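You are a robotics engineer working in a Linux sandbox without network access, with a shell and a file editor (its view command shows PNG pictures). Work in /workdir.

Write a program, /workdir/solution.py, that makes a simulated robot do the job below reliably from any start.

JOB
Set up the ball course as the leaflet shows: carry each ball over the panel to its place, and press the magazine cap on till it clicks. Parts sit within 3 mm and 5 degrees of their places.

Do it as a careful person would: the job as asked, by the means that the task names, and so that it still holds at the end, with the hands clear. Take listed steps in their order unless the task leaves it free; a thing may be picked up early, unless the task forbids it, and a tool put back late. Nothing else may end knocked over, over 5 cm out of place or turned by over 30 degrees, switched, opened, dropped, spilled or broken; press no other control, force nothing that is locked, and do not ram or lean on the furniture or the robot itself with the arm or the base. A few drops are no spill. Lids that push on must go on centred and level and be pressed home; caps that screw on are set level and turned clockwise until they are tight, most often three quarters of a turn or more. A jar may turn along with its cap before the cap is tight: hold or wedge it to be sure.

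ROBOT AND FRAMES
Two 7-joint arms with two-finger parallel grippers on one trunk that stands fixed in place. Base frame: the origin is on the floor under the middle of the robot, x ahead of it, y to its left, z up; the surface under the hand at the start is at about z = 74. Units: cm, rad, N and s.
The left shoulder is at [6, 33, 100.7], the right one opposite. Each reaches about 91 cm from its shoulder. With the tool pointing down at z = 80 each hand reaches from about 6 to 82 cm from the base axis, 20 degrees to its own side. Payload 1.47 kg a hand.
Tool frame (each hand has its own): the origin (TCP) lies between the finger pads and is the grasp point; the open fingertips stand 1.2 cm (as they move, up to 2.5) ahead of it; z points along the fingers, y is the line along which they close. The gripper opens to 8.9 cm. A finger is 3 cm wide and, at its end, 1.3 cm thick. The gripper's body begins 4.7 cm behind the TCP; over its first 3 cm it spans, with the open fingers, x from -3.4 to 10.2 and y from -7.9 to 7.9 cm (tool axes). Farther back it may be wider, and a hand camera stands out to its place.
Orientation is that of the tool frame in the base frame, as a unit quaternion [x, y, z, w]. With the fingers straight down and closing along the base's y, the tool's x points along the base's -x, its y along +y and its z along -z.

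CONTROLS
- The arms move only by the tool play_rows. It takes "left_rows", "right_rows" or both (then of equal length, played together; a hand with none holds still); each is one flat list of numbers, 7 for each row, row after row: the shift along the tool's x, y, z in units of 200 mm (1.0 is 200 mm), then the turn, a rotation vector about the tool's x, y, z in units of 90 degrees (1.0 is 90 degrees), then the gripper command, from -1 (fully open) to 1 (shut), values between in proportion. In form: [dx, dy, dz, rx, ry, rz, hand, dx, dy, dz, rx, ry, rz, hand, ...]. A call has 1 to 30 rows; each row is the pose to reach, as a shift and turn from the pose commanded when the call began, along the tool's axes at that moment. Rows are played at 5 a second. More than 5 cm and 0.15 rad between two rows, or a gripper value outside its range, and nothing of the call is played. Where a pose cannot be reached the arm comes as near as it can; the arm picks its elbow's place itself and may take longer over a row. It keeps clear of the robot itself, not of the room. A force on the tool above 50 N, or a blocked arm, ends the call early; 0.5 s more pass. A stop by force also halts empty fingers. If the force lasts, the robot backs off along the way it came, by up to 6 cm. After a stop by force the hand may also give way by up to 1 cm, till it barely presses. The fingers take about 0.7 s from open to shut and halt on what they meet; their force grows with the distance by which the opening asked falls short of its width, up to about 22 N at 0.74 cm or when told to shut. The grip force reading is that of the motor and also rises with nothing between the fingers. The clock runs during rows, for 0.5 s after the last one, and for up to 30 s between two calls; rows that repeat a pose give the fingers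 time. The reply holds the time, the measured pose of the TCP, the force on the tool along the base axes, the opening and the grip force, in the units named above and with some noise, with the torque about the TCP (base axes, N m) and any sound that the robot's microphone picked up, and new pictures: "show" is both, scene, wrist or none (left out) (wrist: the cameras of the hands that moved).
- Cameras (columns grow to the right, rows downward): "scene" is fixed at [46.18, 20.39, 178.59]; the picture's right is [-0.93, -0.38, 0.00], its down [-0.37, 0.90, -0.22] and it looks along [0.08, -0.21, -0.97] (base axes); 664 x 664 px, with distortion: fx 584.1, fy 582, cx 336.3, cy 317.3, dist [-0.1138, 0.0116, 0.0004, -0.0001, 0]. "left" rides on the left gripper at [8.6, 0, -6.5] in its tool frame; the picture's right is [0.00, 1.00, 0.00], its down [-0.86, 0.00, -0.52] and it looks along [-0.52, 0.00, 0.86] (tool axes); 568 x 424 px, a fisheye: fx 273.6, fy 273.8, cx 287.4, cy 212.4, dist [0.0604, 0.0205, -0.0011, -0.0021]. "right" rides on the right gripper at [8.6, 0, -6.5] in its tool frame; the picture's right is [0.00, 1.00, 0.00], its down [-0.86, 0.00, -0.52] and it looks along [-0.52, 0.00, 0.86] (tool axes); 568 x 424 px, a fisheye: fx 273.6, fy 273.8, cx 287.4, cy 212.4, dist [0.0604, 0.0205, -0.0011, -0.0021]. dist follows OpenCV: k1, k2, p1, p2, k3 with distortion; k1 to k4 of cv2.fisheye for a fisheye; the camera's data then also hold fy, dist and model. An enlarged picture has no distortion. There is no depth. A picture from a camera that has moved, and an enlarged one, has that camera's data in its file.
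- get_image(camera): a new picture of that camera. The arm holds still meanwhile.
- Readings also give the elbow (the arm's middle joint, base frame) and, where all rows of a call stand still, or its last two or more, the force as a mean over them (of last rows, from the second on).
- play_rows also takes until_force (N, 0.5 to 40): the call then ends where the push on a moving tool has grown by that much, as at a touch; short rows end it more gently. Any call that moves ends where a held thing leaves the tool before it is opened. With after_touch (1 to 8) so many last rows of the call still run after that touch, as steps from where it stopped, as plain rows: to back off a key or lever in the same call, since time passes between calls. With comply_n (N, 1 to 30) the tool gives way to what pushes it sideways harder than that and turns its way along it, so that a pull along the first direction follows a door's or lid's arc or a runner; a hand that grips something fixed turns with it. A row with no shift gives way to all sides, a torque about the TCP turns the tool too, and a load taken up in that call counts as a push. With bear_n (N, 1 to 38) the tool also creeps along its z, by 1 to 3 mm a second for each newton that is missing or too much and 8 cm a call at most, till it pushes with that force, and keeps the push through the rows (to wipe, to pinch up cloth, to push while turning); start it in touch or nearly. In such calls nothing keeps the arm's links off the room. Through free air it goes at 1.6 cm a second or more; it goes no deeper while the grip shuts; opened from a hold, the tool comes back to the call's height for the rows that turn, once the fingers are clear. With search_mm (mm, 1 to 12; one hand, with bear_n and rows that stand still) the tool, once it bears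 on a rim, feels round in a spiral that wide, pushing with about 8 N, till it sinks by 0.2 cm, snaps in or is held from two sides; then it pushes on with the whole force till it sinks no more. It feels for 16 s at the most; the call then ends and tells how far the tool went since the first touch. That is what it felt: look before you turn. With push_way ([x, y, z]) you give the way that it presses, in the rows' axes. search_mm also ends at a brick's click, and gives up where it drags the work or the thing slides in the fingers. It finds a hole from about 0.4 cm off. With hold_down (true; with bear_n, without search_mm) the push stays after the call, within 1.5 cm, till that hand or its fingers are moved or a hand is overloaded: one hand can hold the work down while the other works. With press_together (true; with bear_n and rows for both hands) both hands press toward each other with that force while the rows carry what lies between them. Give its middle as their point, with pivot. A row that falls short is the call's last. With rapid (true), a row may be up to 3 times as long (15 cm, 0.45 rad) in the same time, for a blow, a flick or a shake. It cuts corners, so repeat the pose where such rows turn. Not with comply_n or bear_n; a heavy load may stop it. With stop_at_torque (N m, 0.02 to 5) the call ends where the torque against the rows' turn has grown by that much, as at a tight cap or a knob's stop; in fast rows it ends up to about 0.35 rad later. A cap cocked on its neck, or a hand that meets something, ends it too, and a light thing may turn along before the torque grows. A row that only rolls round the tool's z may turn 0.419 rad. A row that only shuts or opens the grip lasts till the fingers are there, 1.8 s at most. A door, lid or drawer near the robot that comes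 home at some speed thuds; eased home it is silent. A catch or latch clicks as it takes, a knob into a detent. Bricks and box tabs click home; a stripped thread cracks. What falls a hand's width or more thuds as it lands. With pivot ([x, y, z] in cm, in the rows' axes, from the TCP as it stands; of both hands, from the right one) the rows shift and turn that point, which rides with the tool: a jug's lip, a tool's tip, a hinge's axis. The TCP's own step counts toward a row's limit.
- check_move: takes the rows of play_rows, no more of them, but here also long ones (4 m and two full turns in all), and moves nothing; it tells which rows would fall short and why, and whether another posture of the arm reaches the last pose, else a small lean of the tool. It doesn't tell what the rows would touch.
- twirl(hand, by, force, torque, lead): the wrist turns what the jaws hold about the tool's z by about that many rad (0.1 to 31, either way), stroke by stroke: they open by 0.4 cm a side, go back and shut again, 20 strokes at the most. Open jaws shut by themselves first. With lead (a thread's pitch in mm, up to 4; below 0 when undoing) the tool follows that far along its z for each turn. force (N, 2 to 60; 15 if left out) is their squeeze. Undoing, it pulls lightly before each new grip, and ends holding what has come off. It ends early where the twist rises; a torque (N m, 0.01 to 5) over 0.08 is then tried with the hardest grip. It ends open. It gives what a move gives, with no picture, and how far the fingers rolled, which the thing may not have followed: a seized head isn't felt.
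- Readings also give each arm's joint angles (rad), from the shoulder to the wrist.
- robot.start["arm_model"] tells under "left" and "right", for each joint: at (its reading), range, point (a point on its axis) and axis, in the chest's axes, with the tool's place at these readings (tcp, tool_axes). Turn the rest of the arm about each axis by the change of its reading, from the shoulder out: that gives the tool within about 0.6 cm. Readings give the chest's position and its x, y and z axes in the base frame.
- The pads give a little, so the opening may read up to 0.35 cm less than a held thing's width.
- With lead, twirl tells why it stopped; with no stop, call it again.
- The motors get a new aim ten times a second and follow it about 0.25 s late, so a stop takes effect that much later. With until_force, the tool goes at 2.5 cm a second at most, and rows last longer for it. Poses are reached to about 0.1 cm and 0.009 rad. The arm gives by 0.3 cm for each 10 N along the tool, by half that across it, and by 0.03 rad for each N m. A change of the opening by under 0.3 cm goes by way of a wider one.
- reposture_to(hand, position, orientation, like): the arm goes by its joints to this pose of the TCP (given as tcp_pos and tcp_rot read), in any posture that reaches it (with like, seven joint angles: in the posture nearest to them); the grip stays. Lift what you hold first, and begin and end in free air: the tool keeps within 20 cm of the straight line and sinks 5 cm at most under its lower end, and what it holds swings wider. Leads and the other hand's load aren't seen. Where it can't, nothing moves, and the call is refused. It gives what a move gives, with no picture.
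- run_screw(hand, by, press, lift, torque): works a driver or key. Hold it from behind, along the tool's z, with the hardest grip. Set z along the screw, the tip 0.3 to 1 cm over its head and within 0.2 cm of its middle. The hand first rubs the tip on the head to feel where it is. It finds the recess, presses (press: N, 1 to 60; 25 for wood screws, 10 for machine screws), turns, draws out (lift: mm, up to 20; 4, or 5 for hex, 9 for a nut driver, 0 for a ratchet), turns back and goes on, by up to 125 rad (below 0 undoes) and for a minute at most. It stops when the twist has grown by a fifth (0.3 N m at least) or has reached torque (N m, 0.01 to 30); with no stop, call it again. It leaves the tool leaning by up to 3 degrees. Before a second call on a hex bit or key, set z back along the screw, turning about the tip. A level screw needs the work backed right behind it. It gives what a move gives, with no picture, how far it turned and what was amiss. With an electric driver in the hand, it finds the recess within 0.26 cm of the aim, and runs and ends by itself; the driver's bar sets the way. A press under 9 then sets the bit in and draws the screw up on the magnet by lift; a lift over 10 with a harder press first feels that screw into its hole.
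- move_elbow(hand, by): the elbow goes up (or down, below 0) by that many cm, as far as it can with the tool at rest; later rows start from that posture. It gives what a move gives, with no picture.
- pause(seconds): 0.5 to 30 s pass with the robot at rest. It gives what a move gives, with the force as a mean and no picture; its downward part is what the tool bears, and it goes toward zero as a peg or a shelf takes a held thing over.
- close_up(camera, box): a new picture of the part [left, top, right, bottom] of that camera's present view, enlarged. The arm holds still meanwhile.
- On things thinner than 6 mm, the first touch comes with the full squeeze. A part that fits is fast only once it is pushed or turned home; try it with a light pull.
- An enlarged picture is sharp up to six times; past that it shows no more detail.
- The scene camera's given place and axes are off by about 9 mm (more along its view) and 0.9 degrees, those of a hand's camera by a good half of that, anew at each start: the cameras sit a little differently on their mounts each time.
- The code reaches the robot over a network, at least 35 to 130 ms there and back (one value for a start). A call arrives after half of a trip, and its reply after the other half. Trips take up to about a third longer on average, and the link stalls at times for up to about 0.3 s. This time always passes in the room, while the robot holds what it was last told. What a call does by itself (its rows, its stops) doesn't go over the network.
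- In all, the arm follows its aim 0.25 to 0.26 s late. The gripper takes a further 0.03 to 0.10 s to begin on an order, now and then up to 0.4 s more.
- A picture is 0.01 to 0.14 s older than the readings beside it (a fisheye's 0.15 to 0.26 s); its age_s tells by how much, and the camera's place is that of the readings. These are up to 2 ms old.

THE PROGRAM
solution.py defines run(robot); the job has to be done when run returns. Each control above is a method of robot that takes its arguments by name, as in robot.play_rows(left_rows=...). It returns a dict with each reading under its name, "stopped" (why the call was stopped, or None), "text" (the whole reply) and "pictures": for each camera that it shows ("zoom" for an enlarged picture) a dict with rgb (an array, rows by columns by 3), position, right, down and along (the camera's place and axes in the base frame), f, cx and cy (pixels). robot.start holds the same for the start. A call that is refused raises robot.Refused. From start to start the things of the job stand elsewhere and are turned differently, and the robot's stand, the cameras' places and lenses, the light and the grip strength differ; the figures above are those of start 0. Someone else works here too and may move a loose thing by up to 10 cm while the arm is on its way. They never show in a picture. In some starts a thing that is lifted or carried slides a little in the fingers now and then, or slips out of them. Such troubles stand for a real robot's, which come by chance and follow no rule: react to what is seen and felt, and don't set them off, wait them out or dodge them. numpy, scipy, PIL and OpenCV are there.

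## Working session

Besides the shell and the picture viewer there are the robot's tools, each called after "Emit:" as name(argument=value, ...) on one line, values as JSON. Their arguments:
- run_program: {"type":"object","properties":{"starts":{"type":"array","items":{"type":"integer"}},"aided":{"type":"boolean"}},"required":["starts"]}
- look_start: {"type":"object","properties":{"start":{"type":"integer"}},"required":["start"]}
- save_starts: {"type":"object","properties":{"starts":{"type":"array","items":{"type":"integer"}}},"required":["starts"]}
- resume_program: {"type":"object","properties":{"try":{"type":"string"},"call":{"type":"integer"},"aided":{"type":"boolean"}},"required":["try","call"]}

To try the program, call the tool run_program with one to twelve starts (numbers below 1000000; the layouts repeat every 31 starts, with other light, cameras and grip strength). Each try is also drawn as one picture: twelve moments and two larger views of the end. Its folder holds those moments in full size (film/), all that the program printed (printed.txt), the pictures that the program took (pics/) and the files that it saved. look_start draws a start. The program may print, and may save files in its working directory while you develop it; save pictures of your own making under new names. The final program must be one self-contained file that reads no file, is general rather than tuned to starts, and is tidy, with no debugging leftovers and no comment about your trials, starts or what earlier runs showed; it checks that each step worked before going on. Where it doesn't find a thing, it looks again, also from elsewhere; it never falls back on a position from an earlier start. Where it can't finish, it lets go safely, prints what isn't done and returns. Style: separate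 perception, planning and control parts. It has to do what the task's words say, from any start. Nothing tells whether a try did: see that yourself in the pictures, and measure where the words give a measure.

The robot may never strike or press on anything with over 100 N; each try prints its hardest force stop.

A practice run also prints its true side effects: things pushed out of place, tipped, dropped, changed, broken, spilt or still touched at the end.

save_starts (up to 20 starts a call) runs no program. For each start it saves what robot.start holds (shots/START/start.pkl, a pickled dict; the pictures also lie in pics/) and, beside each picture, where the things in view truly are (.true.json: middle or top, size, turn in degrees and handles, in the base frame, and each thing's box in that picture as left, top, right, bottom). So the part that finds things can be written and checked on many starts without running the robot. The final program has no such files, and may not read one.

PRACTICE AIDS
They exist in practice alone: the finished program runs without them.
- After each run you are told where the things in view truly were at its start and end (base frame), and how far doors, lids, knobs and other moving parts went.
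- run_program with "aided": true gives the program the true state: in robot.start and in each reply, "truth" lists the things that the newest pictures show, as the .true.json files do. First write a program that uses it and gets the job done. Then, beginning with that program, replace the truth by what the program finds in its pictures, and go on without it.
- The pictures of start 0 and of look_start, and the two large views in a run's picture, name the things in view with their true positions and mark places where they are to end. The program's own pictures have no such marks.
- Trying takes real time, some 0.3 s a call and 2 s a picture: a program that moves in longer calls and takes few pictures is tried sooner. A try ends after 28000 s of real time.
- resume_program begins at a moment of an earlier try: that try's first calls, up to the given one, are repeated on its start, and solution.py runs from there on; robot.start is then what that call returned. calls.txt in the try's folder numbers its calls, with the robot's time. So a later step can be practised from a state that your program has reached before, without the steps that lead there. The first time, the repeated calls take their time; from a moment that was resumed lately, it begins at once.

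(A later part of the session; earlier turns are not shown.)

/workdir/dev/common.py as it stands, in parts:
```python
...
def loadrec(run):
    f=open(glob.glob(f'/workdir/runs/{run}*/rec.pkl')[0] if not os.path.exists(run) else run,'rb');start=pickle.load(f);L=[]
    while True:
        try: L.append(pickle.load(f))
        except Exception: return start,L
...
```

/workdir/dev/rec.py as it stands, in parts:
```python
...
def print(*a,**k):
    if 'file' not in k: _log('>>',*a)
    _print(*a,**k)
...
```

Emit:
run_program(starts=[124,125,126,127,129,130], aided=true)

```text
start 124: the program ran to its end; ended at 966 s after 459 calls; force stops 0; side effects: none; picture: runs/020_start124/film.png
truly, at the start (base frame, cm): magazine tube middle [66.1, 31.1, 80.1], turned -91.0 degrees; tall ball stand middle [53.0, 34.3, 79.4], turned -29.0 degrees; short ball stand middle [53.6, 22.7, 75.5], turned 85.0 degrees; hurdle plate middle [47.5, 8.4, 79.0], turned -89.0 degrees; practice ball middle [47.4, -15.9, 75.9], turned 104.0 degrees; practice ball middle [83.4, -13.8, 75.9], turned -177.0 degrees; practice ball middle [54.9, -17.2, 75.9], turned 60.0 degrees; practice ball middle [48.0, -4.2, 75.9], turned 62.0 degrees; practice ball middle [60.7, -44.3, 75.9], turned 19.0 degrees; magazine cap middle [82.0, 22.3, 74.9], turned 174.0 degrees; parts rack middle [47.3, 15.4, 75.3], turned -89.0 degrees; ball rack middle [61.5, -28.5, 74.5], turned -90.0 degrees
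truly, at the end (base frame, cm): magazine tube middle [65.5, 11.5, 83.7], turned 11.0 degrees; tall ball stand middle [76.6, 31.0, 75.5], turned 52.0 degrees; short ball stand middle [60.8, 7.0, 78.5], turned -39.0 degrees; hurdle plate middle [65.9, -2.8, 77.5], turned -92.0 degrees; practice ball middle [47.4, -15.9, 75.9], turned 104.0 degrees; practice ball middle [83.4, -13.8, 75.9], turned -177.0 degrees; practice ball middle [54.9, -17.2, 75.9], turned 60.0 degrees; practice ball middle [48.0, -4.2, 75.9], turned 62.0 degrees; practice ball middle [60.7, -44.3, 75.9], turned 19.0 degrees; magazine cap middle [65.5, 11.5, 89.9], turned 151.0 degrees
Setback: the hurdle plate slid in the fingers.
Setback: the hurdle plate slid in the fingers.
Setback: the hurdle plate slipped out of the fingers.
SKIP hurdle plate
Setback: the tube slipped out of the fingers.
Setback: the cap slipped out of the fingers.
Setback: a move was refused (row 1 steps farther than a row can; nothing moved).
Setback: no hand can take the short stand to its place.
Setback: no hand can take the short stand to its place.
SKIP short stand
Setback: a move was refused (row 1 steps farther than a row can; nothing moved).
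Setback: a move was refused (row 1 steps farther than a row can; nothing moved).
Setback: a move was refused (row 1 steps farther than a row can; nothing moved).
SKIP tall stand
The ball course is set up.
real 1845 cpu 451

start 125: the program ran to its end; ended at 681 s after 376 calls; force stops 0; side effects: none; picture: runs/020_start125/film.png
truly, at the start (base frame, cm): magazine tube middle [78.4, 20.9, 80.1], turned 93.0 degrees; tall ball stand middle [58.5, 20.0, 79.4], turned 0.0 degrees; short ball stand middle [73.9, -0.2, 77.4], turned -23.0 degrees; hurdle plate middle [40.0, 4.8, 79.0], turned -97.0 degrees; practice ball middle [37.3, -22.8, 75.9], turned 115.0 degrees; practice ball middle [41.4, -7.3, 75.9], turned 67.0 degrees; practice ball middle [67.7, -18.8, 75.9], turned -108.0 degrees; practice ball middle [47.3, -32.7, 76.4], turned -32.0 degrees; practice ball middle [45.6, -47.0, 75.9], turned 47.0 degrees; magazine cap middle [56.0, 28.1, 74.9], turned 147.0 degrees; parts rack middle [40.9, 11.7, 75.3], turned -97.0 degrees; ball rack middle [52.7, -32.6, 74.5], turned -93.0 degrees
truly, at the end (base frame, cm): magazine tube middle [55.5, 6.5, 83.7], turned 69.0 degrees; tall ball stand middle [59.5, -16.0, 82.8], turned 72.0 degrees; short ball stand middle [57.5, -8.8, 78.5], turned 107.0 degrees; hurdle plate middle [55.5, -5.0, 81.2], turned 180.0 degrees; practice ball middle [37.3, -22.8, 75.9], turned 115.0 degrees; practice ball middle [41.4, -7.3, 75.9], turned 67.0 degrees; practice ball middle [67.7, -18.8, 75.9], turned -108.0 degrees; practice ball middle [47.3, -32.7, 76.4], turned -32.0 degrees; practice ball middle [45.6, -47.0, 75.9], turned 47.0 degrees; magazine cap middle [55.5, 6.5, 89.9],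 turned 167.0 degrees; ball rack middle [52.7, -32.6, 74.5], turned -93.0 degrees
Setback: the hurdle plate slipped out of the fingers.
Setback: the hurdle plate was not found.
Setback: the tube slipped out of the fingers.
Setback: the cap slipped out of the fingers.
Setback: the short stand slipped out of the fingers.
Setback: no hand can take the short stand to its place.
Setback: no hand can take the short stand to its place.
SKIP short stand
Setback: a move was refused (row 1 steps farther than a row can; nothing moved).
The ball course is set up.
real 1406 cpu 324

start 126: the program ran to its end; ended at 799 s after 370 calls; force stops 0; side effects: bc short on the floor; picture: runs/020_start126/film.png
truly, at the start (base frame, cm): magazine tube middle [71.0, 35.7, 80.1], turned -48.0 degrees; tall ball stand middle [67.8, 23.3, 79.4], turned -71.0 degrees; short ball stand middle [36.5, -14.5, 77.4], turned 28.0 degrees; hurdle plate middle [47.1, 13.0, 79.0], turned -90.0 degrees; practice ball middle [79.6, -13.5, 75.9], turned -167.0 degrees; practice ball middle [50.2, -10.4, 75.9], turned 29.0 degrees; practice ball middle [42.2, -26.4, 75.9], turned 44.0 degrees; practice ball middle [56.4, -23.5, 76.4], turned 11.0 degrees; practice ball middle [64.0, -37.1, 75.9], turned 30.0 degrees; magazine cap middle [58.1, 36.2, 74.9], turned 90.0 degrees; ball rack middle [56.5, -23.5, 74.5], turned -90.0 degrees; parts rack middle [47.0, 20.0, 75.3], turned -90.0 degrees; ring binder middle [82.5, -52.0, 89.9], turned -90.0 degrees
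truly, at the end (base frame, cm): magazine tube middle [60.5, 16.6, 83.7], turned -126.0 degrees; tall ball stand middle [64.5, -6.0, 82.8], turned -122.0 degrees; short ball stand middle [21.0, 7.3, 6.1], turned 13.0 degrees; hurdle plate middle [41.1, 14.5, 74.8], turned -84.0 degrees; practice ball middle [79.6, -13.5, 75.9], turned -167.0 degrees; practice ball middle [50.2, -10.4, 75.9], turned 29.0 degrees; practice ball middle [42.2, -26.4, 75.9], turned 44.0 degrees; practice ball middle [56.4, -23.5, 76.4], turned 11.0 degrees; practice ball middle [64.0, -37.1, 75.9], turned 30.0 degrees; magazine cap middle [60.5, 16.6, 89.9], turned -43.0 degrees
Setback: the hurdle plate slipped out of the fingers.
Setback: the hurdle plate was not found.
Setback: the hurdle plate was not found.
SKIP hurdle plate
Setback: the tube slipped out of the fingers.
Setback: the cap slipped out of the fingers.
Setback: the short stand slipped out of the fingers.
Setback: the short stand was not found.
Setback: the short stand was not found.
SKIP short stand
Setback: the tall stand slipped out of the fingers.
The ball course is set up.
real 1716 cpu 483

start 127: the program ran to its end; ended at 872 s after 406 calls; force stops 0; side effects: none; picture: runs/020_start127/film.png
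truly, at the start (base frame, cm): magazine tube middle [63.7, 25.3, 80.1], turned -6.0 degrees; tall ball stand middle [39.2, 36.6, 79.4], turned 46.0 degrees; short ball stand middle [45.6, -7.4, 77.4], turned -132.0 degrees; hurdle plate middle [39.1, 19.6, 79.0], turned -115.0 degrees; practice ball middle [40.3, -30.0, 75.9], turned 165.0 degrees; practice ball middle [36.5, -2.7, 75.9], turned -146.0 degrees; practice ball middle [69.0, -10.2, 75.9], turned -99.0 degrees; practice ball middle [69.7, -27.3, 76.4], turned -91.0 degrees; practice ball middle [50.4, -37.5, 75.9], turned -15.0 degrees; magazine cap middle [60.5, 41.7, 74.9], turned -88.0 degrees; parts rack middle [42.0, 25.9, 75.3], turned -115.0 degrees; ball rack middle [60.0, -22.0, 74.5], turned -81.0 degrees
truly, at the end (base frame, cm): magazine tube middle [96.2, 29.3, 76.4], turned -13.0 degrees; tall ball stand middle [45.6, 14.3, 75.5], turned 149.0 degrees; short ball stand middle [51.5, -6.0, 80.8], turned -134.0 degrees; hurdle plate middle [56.9, 8.2, 78.7], turned -136.0 degrees; practice ball middle [40.3, -30.0, 75.9], turned 165.0 degrees; practice ball middle [36.8, -2.5, 75.9], turned -145.0 degrees; practice ball middle [69.0, -10.2, 75.9], turned -99.0 degrees; practice ball middle [69.7, -27.3, 76.4], turned -91.0 degrees; practice ball middle [51.5, -6.0, 85.6], turned 180.0 degrees; magazine cap middle [60.3, 41.8, 74.9], turned -87.0 degrees; parts rack middle [42.0, 25.9, 75.3], turned -115.0 degrees
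Setback: the hurdle plate slipped out of the fingers.
Setback: the hurdle plate was not found.
Setback: the hurdle plate was not found.
SKIP hurdle plate
Setback: the tube slipped out of the fingers.
Setback: no hand can take the tube to its place.
Setback: no hand can take the tube to its place.
SKIP tube
Setback: the short stand slipped out of the fingers.
Setback: the short stand slipped out of the fingers.
Setback: the tall stand slipped out of the fingers.
Setback: no hand can take the tall stand to its place.
Setback: no hand can take the tall stand to its place.
SKIP tall stand
Setback: a move was refused (row 1 steps farther than a row can; nothing moved).
The ball course is set up.
real 1790 cpu 571

start 129: the program ran to its end; ended at 901 s after 450 calls; force stops 0; side effects: none; picture: runs/020_start129/film.png
truly, at the start (base frame, cm): magazine tube middle [49.0, 21.8, 80.1], turned 41.0 degrees; tall ball stand middle [46.4, -12.3, 79.4], turned 55.0 degrees; short ball stand middle [37.9, 11.3, 78.2], turned -180.0 degrees; hurdle plate middle [40.8, -0.9, 79.0], turned -90.0 degrees; practice ball middle [35.6, -19.3, 75.9], turned 80.0 degrees; practice ball middle [67.4, -22.8, 75.9], turned -79.0 degrees; practice ball middle [48.2, -28.7, 76.4], turned -16.0 degrees; practice ball middle [43.2, -44.3, 75.9], turned -117.0 degrees; practice ball middle [62.5, -43.7, 75.9], turned 59.0 degrees; magazine cap middle [75.3, 22.9, 74.9], turned 2.0 degrees; ball rack middle [50.6, -31.3, 74.5], turned -101.0 degrees; parts rack middle [40.8, 6.1, 75.3], turned -90.0 degrees; leaflet middle [83.4, -14.6, 87.3], turned -96.0 degrees; ring binder middle [77.5, -62.0, 89.9], turned -90.0 degrees
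truly, at the end (base frame, cm): magazine tube middle [55.5, 6.5, 83.7], turned -61.0 degrees; tall ball stand middle [70.5, -16.6, 75.5], turned -169.0 degrees; short ball stand middle [51.5, -16.0, 80.8], turned 158.0 degrees; hurdle plate middle [50.8, 0.6, 77.6], turned 155.0 degrees; practice ball middle [35.6, -19.3, 75.9], turned 80.0 degrees; practice ball middle [57.5, -46.8, 75.9], turned 28.0 degrees; practice ball middle [48.2, -28.7, 76.4], turned -16.0 degrees; practice ball middle [43.2, -44.3, 75.9], turned -117.0 degrees; practice ball middle [51.5, -16.0, 85.6], turned 68.0 degrees; magazine cap middle [55.5, 6.5, 89.9], turned -35.0 degrees; ball rack middle [50.6, -31.3, 74.5], turned -101.0 degrees
Setback: the hurdle plate slipped out of the fingers.
Setback: the hurdle plate was not found.
Setback: the hurdle plate was not found.
SKIP hurdle plate
Setback: the tube slipped out of the fingers.
Setback: the cap slipped out of the fingers.
Setback: the cap slipped out of the fingers.
Setback: the short stand slipped out of the fingers.
Setback: the tall stand slipped out of the fingers.
Setback: no hand can take the tall stand to its place.
Setback: no hand can take the tall stand to its place.
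SKIP tall stand
Setback: a move was refused (row 1 steps farther than a row can; nothing moved).
The ball course is set up.
real 1645 cpu 341

start 130: the program ran to its end; ended at 476 s after 266 calls; force stops 0; side effects: none; picture: runs/020_start130/film.png
truly, at the start (base frame, cm): magazine tube middle [42.6, 27.8, 80.1], turned -96.0 degrees; tall ball stand middle [34.5, 28.7, 79.4], turned -93.0 degrees; short ball stand middle [50.7, 24.8, 77.4], turned -142.0 degrees; hurdle plate middle [38.1, 2.1, 79.0], turned -95.0 degrees; practice ball middle [39.9, -8.8, 75.9], turned -89.0 degrees; practice ball middle [33.5, -12.1, 75.9], turned -79.0 degrees; practice ball middle [64.2, -10.9, 75.9], turned 28.0 degrees; practice ball middle [32.5, -22.6, 75.9], turned 173.0 degrees; practice ball middle [41.0, -44.8, 75.9], turned 117.0 degrees; magazine cap middle [61.0, 22.9, 74.9], turned -120.0 degrees; parts rack middle [38.7, 9.1, 75.3], turned -95.0 degrees; ball rack middle [46.5, -28.5, 74.5], turned -90.0 degrees
truly, at the end (base frame, cm): magazine tube middle [50.5, 11.5, 83.7], turned -110.0 degrees; tall ball stand middle [34.5, 28.7, 79.4], turned -93.0 degrees; short ball stand middle [47.4, -9.0, 78.5], turned 40.0 degrees; hurdle plate middle [50.6, 0.0, 81.2], turned -180.0 degrees; practice ball middle [39.9, -8.8, 75.9], turned -89.0 degrees; practice ball middle [33.5, -12.1, 75.9], turned -79.0 degrees; practice ball middle [59.4, -20.3, 75.9], turned 11.0 degrees; practice ball middle [32.5, -22.6, 75.9], turned 173.0 degrees; practice ball middle [41.0, -44.8, 75.9], turned 117.0 degrees; magazine cap middle [50.5, 11.5, 89.9], turned -158.0 degrees; ball rack middle [46.5, -28.5, 74.5], turned -90.0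 degrees; parts rack middle [38.7, 9.1, 75.3], turned -95.0 degrees; leaflet middle [80.3, 11.2, 87.3], turned -91.0 degrees
Setback: the hurdle plate slipped out of the fingers.
Setback: the tube slipped out of the fingers.
Setback: the cap slipped out of the fingers.
Setback: a move was refused (row 1 steps farther than a row can; nothing moved).
Setback: a move was refused (row 1 steps farther than a row can; nothing moved).
SKIP short stand
Setback: a move was refused (row 1 steps farther than a row can; nothing moved).
SKIP tall stand
The ball course is set up.
real 921 cpu 174
```

```bash
cd /workdir; for s in 124 125 126 127 129 130; do echo == $s; grep -h '>> \(DROP\|LANDED\)' runs/020_start$s/dev.log | cut -c1-220; done; grep -n -B6 -A2 'refused' runs/020_start130/dev.log | cut -c1-230 | head -60
```

```text
== 124
 98 205 >> DROP hurdle plate row 17 from [62.  2. 89.]
118 233 >> LANDED hurdle plate ([65.9, -2.8, 77.5], 90) found None
130 269 >> DROP tube row 2 from [66. 31. 88.]
150 295 >> LANDED tube ([65.0, 25.0, 76.4], 90) found (array([65. , 25.1, 76.3]), 90)
192 400 >> DROP cap row 2 from [82. 22. 84.]
212 426 >> LANDED cap ([84.8, 23.1, 74.9], 0) found (array([84.9, 23.1, 74.9]), 0)
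250 513 >> DROP short stand row 16 from [58.  5. 92.]
270 543 >> LANDED short stand ([60.8, 7.0, 78.5], 77) found (array([60.8,  7.1, 78.5]), 77)
320 687 >> DROP tall stand row 14 from [58. 20. 99.]
340 715 >> LANDED tall stand ([74.8, 21.4, 75.5], 82) found (array([74.8, 21.4, 75.5]), 82)
== 125
 35  64 >> DROP hurdle plate row 2 from [40.  5. 87.]
 55  88 >> LANDED hurdle plate ([40.8, 4.9, 79.0], 13) found None
115 193 >> DROP tube row 4 from [77. 20. 89.]
135 218 >> LANDED tube ([77.8, 20.5, 80.1], 0) found (array([77.9, 20.5, 80.1]), 0)
179 290 >> DROP cap row 8 from [56. 27. 94.]
199 316 >> LANDED cap ([56.4, 27.9, 74.9], 0) found (array([56.7, 28.1, 74.9]), 0)
240 387 >> DROP short stand row 12 from [ 57. -12.  87.]
260 414 >> LANDED short stand ([57.5, -8.8, 78.5], 77) found (array([57.6, -8.8, 78.5]), 77)
311 557 >> DROP tall stand row 17 from [59. -3. 98.]
331 586 >> LANDED tall stand ([74.7, -8.3, 75.5], 82) found (array([74.7, -8.3, 75.5]), 82)
== 126
 34  65 >> DROP hurdle plate row 5 from [47. 13. 89.]
 54  90 >> LANDED hurdle plate ([41.1, 14.5, 74.8], 96) found None
104 232 >> DROP tube row 10 from [66. 26. 93.]
124 259 >> LANDED tube ([72.9, 32.9, 76.4], 90) found (array([73. , 32.8, 76.3]), 90)
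176 413 >> DROP cap row 11 from [59. 28. 94.]
196 440 >> LANDED cap ([59.1, 27.7, 74.9], 0) found (array([59.2, 27.7, 74.9]), 0)
234 513 >> DROP short stand row 8 from [ 47. -10.  86.]
254 540 >> LANDED short stand ([21.0, 7.3, 6.1], 77) found None
304 683 >> DROP tall stand row 3 from [68. 23. 89.]
324 710 >> LANDED tall stand ([67.6, 23.5, 79.4], 0) found (array([67.7, 23.5, 79.4]), 0)
== 127
 36  67 >> DROP hurdle plate row 13 from [53.  7. 88.]
 56  96 >> LANDED hurdle plate ([56.9, 8.2, 78.7], 110) found None
108 225 >> DROP tube row 3 from [64. 25. 89.]
128 250 >> LANDED tube ([96.2, 29.3, 76.4], 90) found (array([96.3, 29.3, 76.3]), 90)
208 462 >> DROP short stand row 11 from [51. -6. 86.]
228 491 >> LANDED short stand ([31.8, -8.9, 75.3], 72) found (array([31.7, -9. , 75.5]), 77)
274 587 >> DROP tall stand row 10 from [46. 22. 88.]
294 614 >> LANDED tall stand ([45.6, 14.3, 75.5], 82) found (array([45.6, 14.4, 75.5]), 82)
345 761 >> DROP orange ball row 19 from [54. -4. 89.]
365 789 >> LANDED orange ball ([71.8, 4.1, 75.9], 116) found (array([71.9,  4.1, 75.9]), 0)
== 129
 34  66 >> DROP hurdle plate row 14 from [51. -4. 88.]
 54  96 >> LANDED hurdle plate ([50.8, 0.6, 77.6], 94) found None
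104 203 >> DROP tube row 7 from [52. 14. 89.]
124 231 >> LANDED tube ([57.2, 26.2, 76.4], 90) found (array([57.3, 26.3, 76.3]), 90)
169 356 >> DROP cap row 3 from [75. 23. 86.]
189 383 >> LANDED cap ([75.1, 21.6, 74.9], 0) found (array([75.2, 21.7, 74.9]), 0)
260 518 >> DROP short stand row 5 from [39. 10. 91.]
280 546 >> LANDED short stand ([34.5, 10.6, 75.5], 77) found (array([34.4, 10.7, 75.5]), 77)
320 627 >> DROP tall stand row 12 from [ 59. -16.  92.]
340 656 >> LANDED tall stand ([70.5, -16.6, 75.5], 82) found (array([ 70.6, -16.6,  75.5]), 82)
390 788 >> DROP orange ball row 6 from [ 62. -43.  89.]
410 815 >> LANDED orange ball ([62.6, -43.7, 75.9], 6) found (array([ 62.6, -43.9,  75.9]), 0)
== 130
 34  65 >> DROP hurdle plate row 5 from [39.  2. 88.]
 54  91 >> LANDED hurdle plate ([38.9, 1.9, 80.4], 0) found (array([38.6,  2. , 79.1]), 0)
 98 175 >> DROP tube row 6 from [45. 23. 89.]
118 200 >> LANDED tube ([44.8, 23.2, 80.1], 0) found (array([44.8, 23.3, 80.1]), 0)
158 282 >> DROP cap row 5 from [61. 23. 90.]
178 308 >> LANDED cap ([62.6, 20.1, 74.9], 0) found (array([62.6, 20.1, 74.9]), 0)
216 384 >> DROP short stand row 14 from [49.  9. 96.]
236 413 >> LANDED short stand ([61.9, -5.5, 75.5], 77) found (array([62. , -5.5, 75.5]), 77)
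236-212 378    ex short stand 1vz 0.92 0.73 [-1.3 -0.1 -0.4] [-1. 10.  0.] at [50.67 24.82 73.97] TERR [ 0.   0.2 -0.3] t0
237-216 384    ex short stand 1vz 0.71 1.10 [ 0.2  0.7 -0.4] [ 5. -3. -0.] at [50.81 24.88 76.96] TERR [-0.6  0.7 -0.4] t0
238-216 384    ex short stand 1vz 0.71 1.15 [-0.2  0.7 -1.2] [ -1. -25.   0.] at [50.78 24.88 76.89] TERR [-1.7  1.  -1.1] t0
239-216 384   grip [ 0.05 -0.    7.3 ] [ 0.  -0.   0.4] [0. 2. 0.] open 4.13
240-216 384 >> DROP short stand row 14 from [49.  9. 96.]
241-217 390    call play_rows thud, thud 
242:217 390 >> Setback: a move was refused (row 1 steps farther than a row can; nothing moved).
243-236 413    ex cap 9v 0.63 1.00 [-0.   0.1 -0. ] [-0. -0.  0.] at [50.52 11.51 89.01] TERR [0.4 0.2 0.1] t0
244-236 413    ex hurdle plate 9v 0.80 0.74 [0.5 0.3 0. ] [ 0. -0.  1.] at [50.57  0.01 76.95] TERR [-0.2  0.2 -0. ] t0
--
276-236 413 PLAN short stand right 2.7 gap 0.69 [ 64.  -6.  77. -20.  13.  -0.] [ 46. -12.  84.  98.  90. -68.]
277-242 440    ex short stand 1v 0.65 1.09 [-0.1 -1.2 -0. ] [-0.  0. 18.] at [58.85 -4.52 74.77] TERR [ 0.9 -0.7  0.4] t77
278-244 445    ex short stand 1vz 0.78 1.15 [-0.2  0.2 -0.2] [  1.  -4. -12.] at [58.83 -4.5  74.75] TERR [ 0.5 -0.9  0.3] t77
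279-248 452    ex short stand 1vz 0.75 0.71 [-0.3  0.4 -1.4] [ -2. -14. -12.] at [58.86 -4.56 77.56] TERR [-0.3 -0.7 -1.1] t76
280-248 452    ex short stand 1vz 0.76 0.71 [-0.3  0.4 -1.4] [ -2. -13. -11.] at [58.86 -4.56 77.56] TERR [-0.3 -0.7 -1.1] t76
281-248 452   grip [-6.24  0.    1.27] [-0.7  0.   1.2] [-0. 13. -0.] open 4.18
282:251 464 >> Setback: a move was refused (row 1 steps farther than a row can; nothing moved).
283-252 465   over [-109.2  -64.3   91. ] F [-0.8  0.6 -0.3]
284-253 468    call play_rows None stopped in row 12 (right hand): the force on the tool changed by as much as was asked; the
285-256 471 >> SKIP short stand
286-256 471 PLAN tall stand left 0.2 gap 2.00 [ 35.  29.  85. -10.  -0.   0.] [ 55. -11.  89. -40.   0.  -0.]
287:257 472 >> Setback: a move was refused (row 1 steps farther than a row can; nothing moved).
288-260 475 >> SKIP tall stand
289-260 475 >> The ball course is set up.
```

```bash
cd /workdir; cat src/e_kin.py; cat dev/rec.py; cat dev/common.py
```

```text
# ======================================================================================
# Planning
# ======================================================================================

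SHOULDERS = {"left": np.array([6, 33, 100.7]), "right": np.array([6, -33, 100.7])}
SIDES = {"left": 1, "right": -1}
DOWNWARD = np.diag([1.0, -1.0, -1.0])
WRIST_BACK, WRIST_OFFSET, ARM_SPAN = 24.7, 7.6, 63.5
MOST_TWIST = 125


def other(side):
    return "left" if side == "right" else "right"


def stance(position, yaw, tilt=0.0, roll=0.0):
    """A tool pose. The camera is on the yaw side; with tilt the fingers point that way, raising the camera."""
    return Pose(position, turn(Z, yaw) @ turn(Y, -tilt) @ turn(X, roll) @ DOWNWARD)


def stance_of(side, pose, twist=0.0):
    """Position, yaw, tilt and roll of a tool pose, with the yaw nearest to the given twist of the wrist."""
    yaw, pitch, roll = Rotation.from_matrix(pose.R @ DOWNWARD).as_euler("ZYX", degrees=True)
    about = azimuth(pose.p - SHOULDERS[side]) + twist
    return np.r_[pose.p, about + wrap(yaw - about), -pitch, roll]


def wrist_of(side, position, axis):
    """Where the forearm ends when the arm is stretched toward a tool at this position with this z axis."""
    hub = position - WRIST_BACK * axis
    inward = SHOULDERS[side] - hub
    return hub + WRIST_OFFSET * unit(inward - (inward * axis).sum(-1, keepdims=True) * axis)


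def reach_left(side, position, axis):
    """How many cm the arm has to spare there."""
    distance = np.linalg.norm(wrist_of(side, position, axis) - SHOULDERS[side], axis=-1)
    return np.minimum(ARM_SPAN - distance, distance - 13)


def drawn_in(side, pose):
    """The pose, brought toward the shoulder as far as it takes to reach it."""
    inward = unit((SHOULDERS[side] - pose.p) * [1, 1, 0])
    for _ in range(40):
        if reach_left(side, pose.p, pose.axis) > 1:
            break
        pose = pose.shifted(inward)
    return pose


def leaned(side, pose):
    """The pose, leaned away from the shoulder as far as it takes to reach it."""
    lean = turn(unit(np.cross(pose.p - SHOULDERS[side], Z)), 1)
    for _ in range(30):
        if reach_left(side, pose.p, pose.axis) > 0.5:
            break
        pose = Pose(pose.p, lean @ pose.R)
    return drawn_in(side, pose) if reach_left(side, pose.p, pose.axis) < 0 else pose


def viewpoint(target, yaw, tilt, distance):
    """The tool pose from which the hand's camera faces the target."""
    camera = stance((0, 0, 0), yaw, tilt) @ CAMERA_MOUNT
    return stance(target - distance * camera.axis - camera.p, yaw, tilt)


def parking(side):
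    return stance((30, 46 * SIDES[side], 110), 0, 10)


def sweep(corners, step, swing):
    """Poses through a list of stances, at most `step` cm and `swing` degrees apart, slowing down at each."""
    stances = []
    for a, b in zip(corners, corners[1:]):
        effort = max(np.linalg.norm(b[:3] - a[:3]) / step, abs(b[3:] - a[3:]).sum() / swing)
        if effort > 0.5:
            pace = np.r_[0.5, np.ones(int(np.ceil(effort)) - 1), 0.5]
            stances += [a + share * (b - a) for share in np.cumsum(pace) / pace.sum()]
        elif effort > 0.02:
            stances.append(b)
    return [stance(s[:3], *s[3:]) for s in stances or corners[-1:]]


# ---- development recorder ----
import pickle, time
np.set_printoptions(suppress=True,precision=2,linewidth=200)
class _Rec:
    def __init__(s, robot):
        s.r = robot; s.start = robot.start; s.Refused = robot.Refused; s.f = open('rec.pkl', 'wb'); s.n = 0; s.clock=0
        pickle.dump(dict(robot.start), s.f)
    def __getattr__(s, name):
        def call(**k):
            try: out = getattr(s.r, name)(**k)
            except s.Refused as e:
                pickle.dump((name, k, {'refused': str(e)}), s.f); s.f.flush(); raise
            s.n += 1; s.clock=out.get('clock',s.clock)
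            if out.get('heard') or out.get('stopped'): _log('   call',name,out.get('heard'),(out.get('stopped') or '')[:90])
            _truth(name,out)
            pickle.dump((name, k, dict(out)), s.f); s.f.flush()
            return out
        return call
_J=[None];_T={}
_NAMES={PLATE:'hurdle plate',TUBE:'magazine tube',CAP:'magazine cap',SHORT_STAND:'short ball stand',TALL_STAND:'tall ball stand'}
def _mid(th): lo,hi=th.solids.bounds();return (lo+hi)/2
def _true(th,near,out=None):
    L=[t for t in (out or _T.get('last',{})).get('truth',[]) if t['name']==_NAMES.get(th,'practice ball')]
    return min(L,key=lambda t:np.linalg.norm(t['centre']-near)) if L else None
def _truth(name,out):
    if 'truth' not in out: return
    _T['last']=out
    h=_J[0] and _J[0].handler
    if not h or h.thing is None or _J[0].rig.asked_opening[h.side]>0 or h.side+'_tcp_pos' not in out:
        if not h or h.thing is None: _T.pop('g',None)
        return
    tool=Pose(out[h.side+'_tcp_pos'],Rotation.from_quat(out[h.side+'_tcp_rot']).as_matrix())
    t=_true(h.thing,(tool@h.grip)(_mid(h.thing)),out)
    if t is None: return
    g=tool.inverse()(t['centre']);old=_T.setdefault('g',h.grip(_mid(h.thing)))
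    if np.linalg.norm(g-old)>0.16:
        _log('   TRUE slide',h.thing,((g-old)*10).round(1),'tilt',t['tilt'],'at',t['centre'],'open',out[h.side+'_opening']);_T['g']=g
def _terr(th,pose):
    t=_true(th,pose(_mid(th))) if th in PARTS else None
    return ' TERR %s t%s'%(((pose(_mid(th))-t['centre'])*10).round(1),t['tilt']) if t else ''
_R=[None];_LOG=[None]
def _log(*a):
    if _LOG[0] is None: _LOG[0]=open('dev.log','w')
    print('%3d %3d'%(_R[0].n,_R[0].clock),*a,file=_LOG[0]);_LOG[0].flush()
def _pe(a,b): return '%s %s'%(((a.p-b.p)*10).round(1),(rotvec(a.R@b.R.T)*1000).round())
def _wrap(owner,name,fmt):
    f=owner[name] if isinstance(owner,dict) else getattr(owner,name)
    def g(*a,**k):
        out=f(*a,**k);t=fmt(out,*a,**k)
        if t: _log(t)
        return out
    owner.__setitem__(name,g) if isinstance(owner,dict) else setattr(owner,name,g)
_wrap(Table,'examine',lambda o,self,th,gs,vs,*a,**k:'   ex %s %dv%s %.2f %.2f %s at %s'%(th,len(vs),'' if vs[0].plain else 'z',o.edges,o.colours,_pe(o.pose,gs[0]),o.pose.p)+_terr(th,o.pose))
_wrap(globals(),'plan_transfer',lambda o,tab,seat,*a,**k:not k and 'PLAN %s '%seat.thing+('%s %.1f gap %.2f %s %s'%(o.side,o.cost,o.pick.gap,stance_of(o.side,o.pick.tool).round(),stance_of(o.side,o.place.tool).round()) if o else 'NONE'))
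_wrap(Lookout,'measure_grip',lambda o,self,side,th,g:'  grip %s %s open %.2f'%(o.p,_pe(o,g),self.rig.opening(side)))
_wrap(Table,'colour_of',lambda o,self,v,pts:'  peek %s %s'%(o,dict((c,round(float(x),2)) for c,x in zip(COLOURS,colours_at([v],self.panel,pts).mean(0)) if x>.05)))
_wrap(globals(),'plan_watch',lambda o,tab,side,*a:'  watch %s'%(o and stance_of(side,o).round()))
_wrap(globals(),'plan_clearing',lambda o,*a:o and 'CLEAR %s %s'%(o.thing,o.pose.p))
_wrap(Handler,'height_over',lambda o,self,seat:'  over %s F %s'%(((self.rig.tool(self.side)(self.grip.p)-seat.pose.p)*10).round(1),self.rig.force(self.side)))
_wrap(Lookout,'check_around',lambda o,*a:o and 'MOVED %s'%o)
_ji=Job.__init__
def _jinit(self,r): _ji(self,r);_J[0]=self
Job.__init__=_jinit
import sys
_S=[None]
def _state(o,self,camera,picture):
    j=_J[0]
    if j is None or j.table is None: return
    if _S[0] is None: _S[0]=open('state.pkl','wb')
    f=sys._getframe();callers=[]
    while f: callers.append(f.f_code.co_name);f=f.f_back
    h=j.handler;P=lambda p:None if p is None else (p.p,p.R)
    pickle.dump(dict(n=_R[0].n,camera=camera,callers=callers[2:12],tool=P(o.tool),opening=o.opening,
        cams={n:(P(c.fault),np.mean(c.offsets,0) if c.offsets else None,c.table_colour) for n,c in self.cameras.items()},
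        poses={t.name:P(p) for t,p in j.table.poses.items()},
        tools={s:(P(self.tool(s)),self.opening(s)) for s in SIDES},
        held=h and h.thing and (h.side,h.thing.name,P(h.grip))),_S[0]);_S[0].flush()
_wrap(Rig,'view',_state)
_print=print
def print(*a,**k):
    if 'file' not in k: _log('>>',*a)
    _print(*a,**k)
_run = run
def run(robot):
    t = time.time(); c = time.process_time();_R[0]=_Rec(robot)
    try: _run(_R[0])
    finally: print('real %.0f cpu %.0f' % (time.time() - t, time.process_time() - c))
_wrap(Rig,'stretch',lambda o,self,side:'>> UNWIND %s %s'%(side,np.array(self.readings[side+'_joint angles'])))
_wrap(Handler,'beyond_reach',lambda o,self,plan,seat:o and '>> BEYOND %s'%('pick' if o is plan.pick else 'place'))
import pickle,time,json,sys,glob,os
for f in sorted(glob.glob('/workdir/src/[a-f]_*.py')): exec(compile(open(f).read(),f,'exec'))
sys.path.insert(0,'/workdir/dev');from mont import mont
np.set_printoptions(suppress=True,precision=2,linewidth=200)
def loadlog(run):
    cams={n:Camera(n) for n in('scene','left','right')};V=[]
    for e in pickle.load(open(f'/workdir/runs/{run}/log.pkl','rb')):
        if 'pic' not in e: continue
        v=View(e['pic'],cams[e['cam']],None if e['tool'] is None else Pose(*e['tool']),e['opening']);v.tag=e['tag'];v.entry=e;V.append(v)
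    return cams,V
def truth(start):
    T={}
    for c in ('scene','left','right'):
        for t in json.load(open(f'/workdir/shots/{start%31}/pics/000_{c}.true.json'))['things']: T[(t['name'],tuple(t['centre']))]=t
    return list(T.values())
def overlay(v,items,scale=1):
    im=cv2.resize(v.rgb,None,fx=scale,fy=scale,interpolation=cv2.INTER_CUBIC)
    for thing,pose in items:
        eye=pose.inverse()(v.pose.p);e=thing.outline(eye);vis=v.sees(pose(e.point))
        if thing.cover is not None: vis&=~thing.cover.hides(e.point,eye)
        for u in (v.project(pose(e.point[vis]))+.5)*scale-.5: cv2.circle(im,(int(u[0]*16),int(u[1]*16)),11,(255,0,255),-1,cv2.LINE_AA,4)
    return im

import re
BALLS=('black','white','red','green','orange')
def run_truth(run):
    """True poses at the start, by short names (from the saved shots of the same layout)."""
    n=int(run.split('start')[1])%31
    T={}
    for c in ('scene','left','right'):
        for t in json.load(open(f'/workdir/shots/{n}/pics/000_{c}.true.json'))['things']: T.setdefault(t['name'],{})[tuple(t['centre'])]=t
    return {k:list(v.values()) for k,v in T.items()}
def calibrated(run,cache=True):
    cams,V=loadlog(run)
    f=f'/workdir/runs/{run}/cal.pkl'
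    if cache and os.path.exists(f):
        p,R,F=pickle.load(open(f,'rb'))
        for n,c in cams.items(): c.fault=Pose(*F[n])
        return Pose(p,R),V
    g=rough_panel(V[:3])[0]
    pose,ok=calibrate([v for v in V[3:] if v.tag[:4] in('wide','clos','zoom','scen')][:13],g)
    pickle.dump((pose.p,pose.R,{n:(c.fault.p,c.fault.R) for n,c in cams.items()}),open(f,'wb'))
    print(run,'calibrated',pose.p,round(azimuth(pose.R[:,0]),2),len(ok))
    return pose,V
SURVEYS=[os.path.basename(r) for r in sorted(glob.glob('/workdir/runs/00[89]_*'))]
def loadrec(run):
    f=open(glob.glob(f'/workdir/runs/{run}*/rec.pkl')[0] if not os.path.exists(run) else run,'rb');start=pickle.load(f);L=[]
    while True:
        try: L.append(pickle.load(f))
        except Exception: return start,L
def recpics(L):
    return [(i,k,p) for i,(n,a,r) in enumerate(L) for k,p in (r.get('pictures') or {}).items()]

THINGS={t.name:t for t in (PANEL,PARTS_RACK,BALL_RACK,LEAFLET,BINDER,*PARTS)}
TNAMES={PLATE:'hurdle plate',TUBE:'magazine tube',CAP:'magazine cap',SHORT_STAND:'short ball stand',TALL_STAND:'tall ball stand'}
def mid(th): lo,hi=th.solids.bounds();return (lo+hi)/2
class Case:
    def __init__(s,run,d,reply):
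        s.run,s.d,s.n,s.callers,s.truth,s.reply=run,d,d['n'],d['callers'],reply.get('truth',[]),reply
        s.table=Table(Pose(*d['poses']['panel']),{THINGS[k]:Pose(*v) for k,v in d['poses'].items()})
        s.side,s.thing,s.grip=(d['held'][0],THINGS[d['held'][1]],Pose(*d['held'][2])) if d['held'] else (None,)*3
    @cached_property
    def view(s):
        d=s.d;cam=Camera(d['camera']);fault,off,col=d['cams'][d['camera']];cam.fault=Pose(*fault);cam.table_colour=col
        v=View(list(s.reply['pictures'].values())[0],cam,d['tool'] and Pose(*d['tool']),d['opening'],[p.placed(Pose(*t)) for k,(t,o) in d['tools'].items() if k!=d['camera'] for p in (HAND_BODY,fingers(o))])
        if off is not None: cam.offsets=[off]
        return v
    def true(s,th,near):
        L=[t for t in s.truth if t['name']==TNAMES.get(th,'practice ball')]
        return min(L,key=lambda t:np.linalg.norm(t['centre']-near)) if L else None
    def terr(s,th,pose,near=None):
        t=s.true(th,pose(mid(th)) if near is None else near);return (pose(mid(th))-t['centre'])*10 if t else np.full(3,np.nan)
def cases(run,caller=None):
    run=os.path.basename(glob.glob(f'/workdir/runs/{run}*')[0]) if not os.path.exists(f'/workdir/runs/{run}') else run
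    start,L=loadrec(f'/workdir/runs/{run}/rec.pkl');L=[l for l in L if 'refused' not in l[2]];f=open(f'/workdir/runs/{run}/state.pkl','rb');out=[]
    while True:
        try: d=pickle.load(f)
        except Exception: return out
        if caller is None or caller in d['callers']: out.append(Case(run,d,L[d['n']-1][2]))
def runs(pat): return [os.path.basename(r) for r in sorted(glob.glob('/workdir/runs/'+pat))]

for f in sorted(glob.glob('/workdir/src/[gh]_*.py')): exec(compile(open(f).read(),f,'exec'))
def survey_of(run):
    """A lookout with the calibrated views of a dev run's first survey, and the true things."""
    f=open(f'/workdir/runs/{run}/rec.pkl','rb');start=pickle.load(f);d=pickle.load(open(f'/workdir/runs/{run}/state.pkl','rb'))
    class R: pass
    R.start=start;rig=Rig(R);views=[];T={}
    for t in start['truth']: T.setdefault(t['name'],{})[tuple(t['centre'])]=t
    while True:
        name,k,r=pickle.load(f)
        for t in r.get('truth',[]): T.setdefault(t['name'],{})[tuple(t['centre'])]=t
        if name=='get_image':
            views.append(rig.view(k['camera'],r['pictures'][k['camera']]))
            if k['camera']=='scene': break
        elif name=='play_rows': rig.readings.update(r)
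    for n,(fault,off,col) in d['cams'].items():
        rig.cameras[n].fault=Pose(*fault)
        if off is not None: rig.cameras[n].offsets=[off]
    L=Lookout(rig);L.table=Table(Pose(*d['poses']['panel']))
    return L,views,{k:list(v.values()) for k,v in T.items()}
```

```bash
cd /workdir/dev; cat > _a.py <<'E'
from common import *
for run in ('020_start130','020_start124','020_start125','020_start127','020_start129'):
    start,L=loadrec(run)
    print('==',run)
    for i,(n,k,r) in enumerate(L):
        if 'refused' in r:
            pn,pk,pr=L[i-1]
            rows=lambda k:{s:(len(v)//7,np.round(v[:7],2).tolist(),np.round(v[-7:],2).tolist()) for s,v in k.items() if s.endswith('_rows')}
            print(i,n,rows(k),{a:b for a,b in k.items() if not a.endswith('_rows')})
            print('   prev',pn,rows(pk),pr.get('stopped'),(pr.get('text') or '')[:260].replace('\n',' ') if 'truth' not in (pr.get('text') or '')[:260] else '')
E
python3 _a.py | cut -c1-520
```

```text
== 020_start130
217 play_rows {'left_rows': (2, [0.29, 0.46, 0.52, -0.0, 0.0, 0.13, -0.21], [0.29, 0.46, 0.52, -0.0, 0.0, 0.13, -0.21])} {}
   prev play_rows {'left_rows': (19, [-0.0, 0.0, -0.06, -0.0, -0.0, -0.0, 1.0], [0.06, 1.27, -0.8, 0.0, 0.0, 0.31, -0.21])} None clock: 390.3 left_tcp_pos: [47.7, -0.3, 100.28] left_tcp_rot: [0.946, -0.325, -0.003, -0.002] left_ft_force: [0.1, -0.6, 0.4] left_torque: [0.01, 0.01, 0.03] left_opening: 5.4 left_gripper_force: 0.1 left_joint angles: [-1.892, -0.246, 2.491, 1.686, 0.154, 1.2
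252 play_rows {'right_rows': (1, [-0.03, 0.01, -0.03, 1.82, 0.12, -0.05, 1.0], [-0.03, 0.01, -0.03, 1.82, 0.12, -0.05, 1.0])} {}
   prev play_rows {'right_rows': (28, [-0.0, -0.0, -0.0, 0.03, 0.0, -0.0, 1.0], [-0.03, -0.01, -0.03, 1.76, 0.12, -0.05, 1.0])} None clock: 464.8 left_tcp_pos: [29.98, 46.05, 110.15] left_tcp_rot: [0.996, 0.0, 0.088, -0.003] left_ft_force: [0.3, -0.1, -0.1] left_torque: [0.01, 0.02, 0.02] left_opening: 8.87 left_gripper_force: 0.0 left_joint angles: [-2.464, 1.182, 2.574, 2.311, -0.6, 1.726
254 play_rows {'right_rows': (1, [0.0, -0.0, -0.0, 1.83, 0.16, -0.08, 1.0], [0.0, -0.0, -0.0, 1.83, 0.16, -0.08, 1.0])} {}
   prev play_rows {'right_rows': (27, [0.0, 0.0, 0.0, 0.03, 0.0, -0.0, 1.0], [0.0, 0.0, 0.0, 1.76, 0.15, -0.07, 1.0])} None clock: 465.8 left_tcp_pos: [29.98, 46.05, 110.14] left_tcp_rot: [0.996, 0.0, 0.088, -0.003] left_ft_force: [-0.3, 0.1, -0.4] left_torque: [-0.02, -0.05, -0.03] left_opening: 8.87 left_gripper_force: 0.0 left_joint angles: [-2.464, 1.182, 2.574, 2.311, -0.6, 1.
259 play_rows {'right_rows': (1, [0.13, 0.02, -0.01, 1.89, 0.16, -0.08, -0.28], [0.13, 0.02, -0.01, 1.89, 0.16, -0.08, -0.28])} {'rapid': True}
   prev play_rows {'right_rows': (9, [0.01, 0.0, -0.0, 0.1, 0.01, -0.0, -0.28], [0.12, 0.01, -0.0, 1.69, 0.14, -0.07, -0.28])} None clock: 471.9 left_tcp_pos: [29.98, 46.06, 110.14] left_tcp_rot: [0.996, 0.0, 0.088, -0.003] left_ft_force: [-0.5, 0.7, -0.9] left_torque: [-0.01, 0.03, -0.04] left_opening: 8.87 left_gripper_force: 0.0 left_joint angles: [-2.464, 1.182, 2.574, 2.311, -0.6, 1.7
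261 play_rows {'right_rows': (1, [0.13, 0.02, -0.0, 1.89, 0.16, -0.08, -0.28], [0.13, 0.02, -0.0, 1.89, 0.16, -0.08, -0.28])} {'rapid': True}
   prev play_rows {'right_rows': (9, [0.01, 0.0, -0.0, 0.1, 0.01, -0.0, -0.28], [0.12, 0.01, -0.01, 1.69, 0.14, -0.08, -0.28])} None clock: 472.9 left_tcp_pos: [29.98, 46.05, 110.14] left_tcp_rot: [0.996, 0.0, 0.088, -0.003] left_ft_force: [0.7, 0.7, -0.3] left_torque: [0.01, -0.01, 0.0] left_opening: 8.87 left_gripper_force: 0.1 left_joint angles: [-2.464, 1.182, 2.574, 2.311, -0.6, 1.726,
265 play_rows {'right_rows': (1, [0.13, 0.01, -0.01, 1.89, 0.16, -0.08, -0.28], [0.13, 0.01, -0.01, 1.89, 0.16, -0.08, -0.28])} {'rapid': True}
   prev play_rows {'left_rows': (9, [-0.03, 0.0, 0.16, -0.0, -0.0, -0.0, -1.0], [-0.03, 0.0, 0.16, -0.0, -0.0, -0.0, -1.0]), 'right_rows': (9, [0.01, 0.0, -0.0, 0.1, 0.01, -0.0, -0.28], [0.12, 0.01, -0.01, 1.69, 0.14, -0.07, -0.28])} None clock: 475.9 left_tcp_pos: [30.0, 46.01, 109.88] left_tcp_rot: [0.996, 0.001, 0.087, 0.002] left_ft_force: [-0.6, 0.1, 1.1] left_torque: [0.01, -0.05, -0.02] left_opening: 8.87 left_gripper_force: 0.1 left_joint angles: [-2.452, 1.192, 2.566, 2.314, -0.604, 1.
== 020_start124
251 play_rows {'left_rows': (2, [-0.09, 0.31, 0.41, -0.07, 0.21, 0.04, -0.21], [-0.09, 0.31, 0.41, -0.07, 0.21, 0.04, -0.21])} {}
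   prev play_rows {'left_rows': (21, [-0.01, 0.0, -0.05, 0.0, 0.0, 0.0, 1.0], [0.29, 1.16, -0.82, -0.09, 0.63, 0.24, -0.21])} None clock: 519.4 left_tcp_pos: [59.63, -2.28, 95.83] left_tcp_rot: [0.867, -0.255, 0.412, 0.117] left_ft_force: [-0.1, -0.2, 0.7] left_torque: [0.03, 0.02, 0.02] left_opening: 5.5 left_gripper_force: 0.1 left_joint angles: [-2.332, -0.321, 3.081, 1.939, 1.634, -0.
322 play_rows {'left_rows': (7, [0.5, 0.92, 0.48, -0.08, -0.0, 0.14, -0.21], [0.32, 0.92, 0.79, -0.08, -0.0, 0.14, -0.21])} {}
   prev play_rows {'left_rows': (19, [0.03, -0.0, -0.05, 0.0, 0.0, -0.0, 1.0], [0.79, 1.18, -0.49, -0.09, 0.0, 0.15, -0.21])} None clock: 692.9 left_tcp_pos: [61.1, 10.71, 104.24] left_tcp_rot: [0.957, -0.132, 0.257, 0.037] left_ft_force: [0.5, -0.4, -0.2] left_torque: [-0.03, 0.03, -0.01] left_opening: 5.4 left_gripper_force: 0.1 left_joint angles: [-1.347, -0.367, 1.62, 1.962, 0.524, 0.
364 play_rows {'left_rows': (26, [-0.03, 0.0, -0.0, 0.67, -0.0, -0.0, 1.0], [-0.06, 0.0, -0.0, 1.77, -0.0, 0.0, 1.0])} {}
   prev play_rows {'left_rows': (30, [-0.0, -0.0, -0.0, 0.02, 0.0, 0.0, 1.0], [-0.04, -0.0, -0.0, 1.3, 0.0, 0.0, 1.0])} None clock: 799.5 left_tcp_pos: [68.6, -10.42, 92.4] left_tcp_rot: [0.681, 0.182, 0.685, -0.186] left_ft_force: [-0.6, 0.5, -0.6] left_torque: [0.02, -0.03, -0.03] left_opening: 4.16 left_gripper_force: 27.7 left_joint angles: [1.381, 1.859, -1.834, 0.944, 0.4, 1.0
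426 play_rows {'left_rows': (18, [0.25, -0.07, -0.1, 0.04, -0.11, 0.15, 1.0], [0.97, -0.25, 0.04, 0.26, -0.36, 0.51, 1.0])} {}
   prev play_rows {'left_rows': (30, [0.03, -0.0, -0.04, 0.0, -0.0, -0.0, 1.0], [1.31, 1.2, -0.16, -0.15, -0.51, 0.88, 1.0])} None clock: 918.7 left_tcp_pos: [70.33, 8.35, 97.62] left_tcp_rot: [-0.575, 0.813, 0.045, 0.075] left_ft_force: [-0.4, -0.3, -0.2] left_torque: [-0.02, -0.03, 0.01] left_opening: 4.17 left_gripper_force: 27.5 left_joint angles: [0.284, 1.127, 0.876, 0.37, -0.962, 1
== 020_start125
312 play_rows {'left_rows': (2, [-0.06, 0.14, 0.53, -0.01, -0.04, 0.03, -0.21], [-0.06, 0.14, 0.53, -0.01, -0.04, 0.03, -0.21])} {}
   prev play_rows {'left_rows': (22, [0.01, 0.0, -0.06, 0.0, -0.0, -0.0, 1.0], [0.51, 1.59, -0.7, -0.08, 0.04, 0.29, -0.21])} None clock: 563.7 left_tcp_pos: [59.39, -12.38, 104.31] left_tcp_rot: [0.937, -0.315, 0.144, 0.05] left_ft_force: [-0.2, -0.7, 0.4] left_torque: [-0.04, 0.02, 0.01] left_opening: 5.35 left_gripper_force: 0.2 left_joint angles: [-1.791, -1.072, 1.585, 1.045, 1.243, 
== 020_start127
346 play_rows {'right_rows': (4, [-0.42, 0.38, 0.0, -0.0, 0.0, -0.01, -0.12], [-0.46, 0.42, 0.0, -0.0, 0.0, -0.01, -0.12])} {}
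   prev play_rows {'right_rows': (24, [-0.0, 0.0, -0.05, 0.0, 0.0, -0.0, 1.0], [-0.14, -2.17, -0.53, 0.0, 0.0, -0.43, -0.12])} None clock: 767.1 left_tcp_pos: [30.1, 46.08, 109.93] left_tcp_rot: [0.996, -0.003, 0.087, -0.002] left_ft_force: [-0.2, 0.1, 0.2] left_torque: [0.0, 0.0, 0.01] left_opening: 8.87 left_gripper_force: 0.1 left_joint angles: [-2.616, 1.098, 2.601, 2.328, -0.518, 1.64
== 020_start129
391 play_rows {'right_rows': (3, [-0.42, -0.86, -0.0, 0.0, -0.0, -0.08, -0.12], [-0.42, -0.86, -0.0, 0.0, -0.0, -0.08, -0.12])} {}
   prev play_rows {'right_rows': (11, [-0.0, -0.0, -0.05, 0.0, -0.0, 0.0, 1.0], [-0.1, -0.54, -0.51, -0.0, -0.0, -0.03, -0.12])} None clock: 791.7 left_tcp_pos: [30.02, 45.94, 109.95] left_tcp_rot: [0.996, -0.002, 0.087, 0.001] left_ft_force: [-0.2, 0.0, 0.0] left_torque: [-0.01, 0.01, 0.02] left_opening: 8.9 left_gripper_force: 0.0 left_joint angles: [-2.635, 1.091, 2.606, 2.332, -0.503, 1.
```

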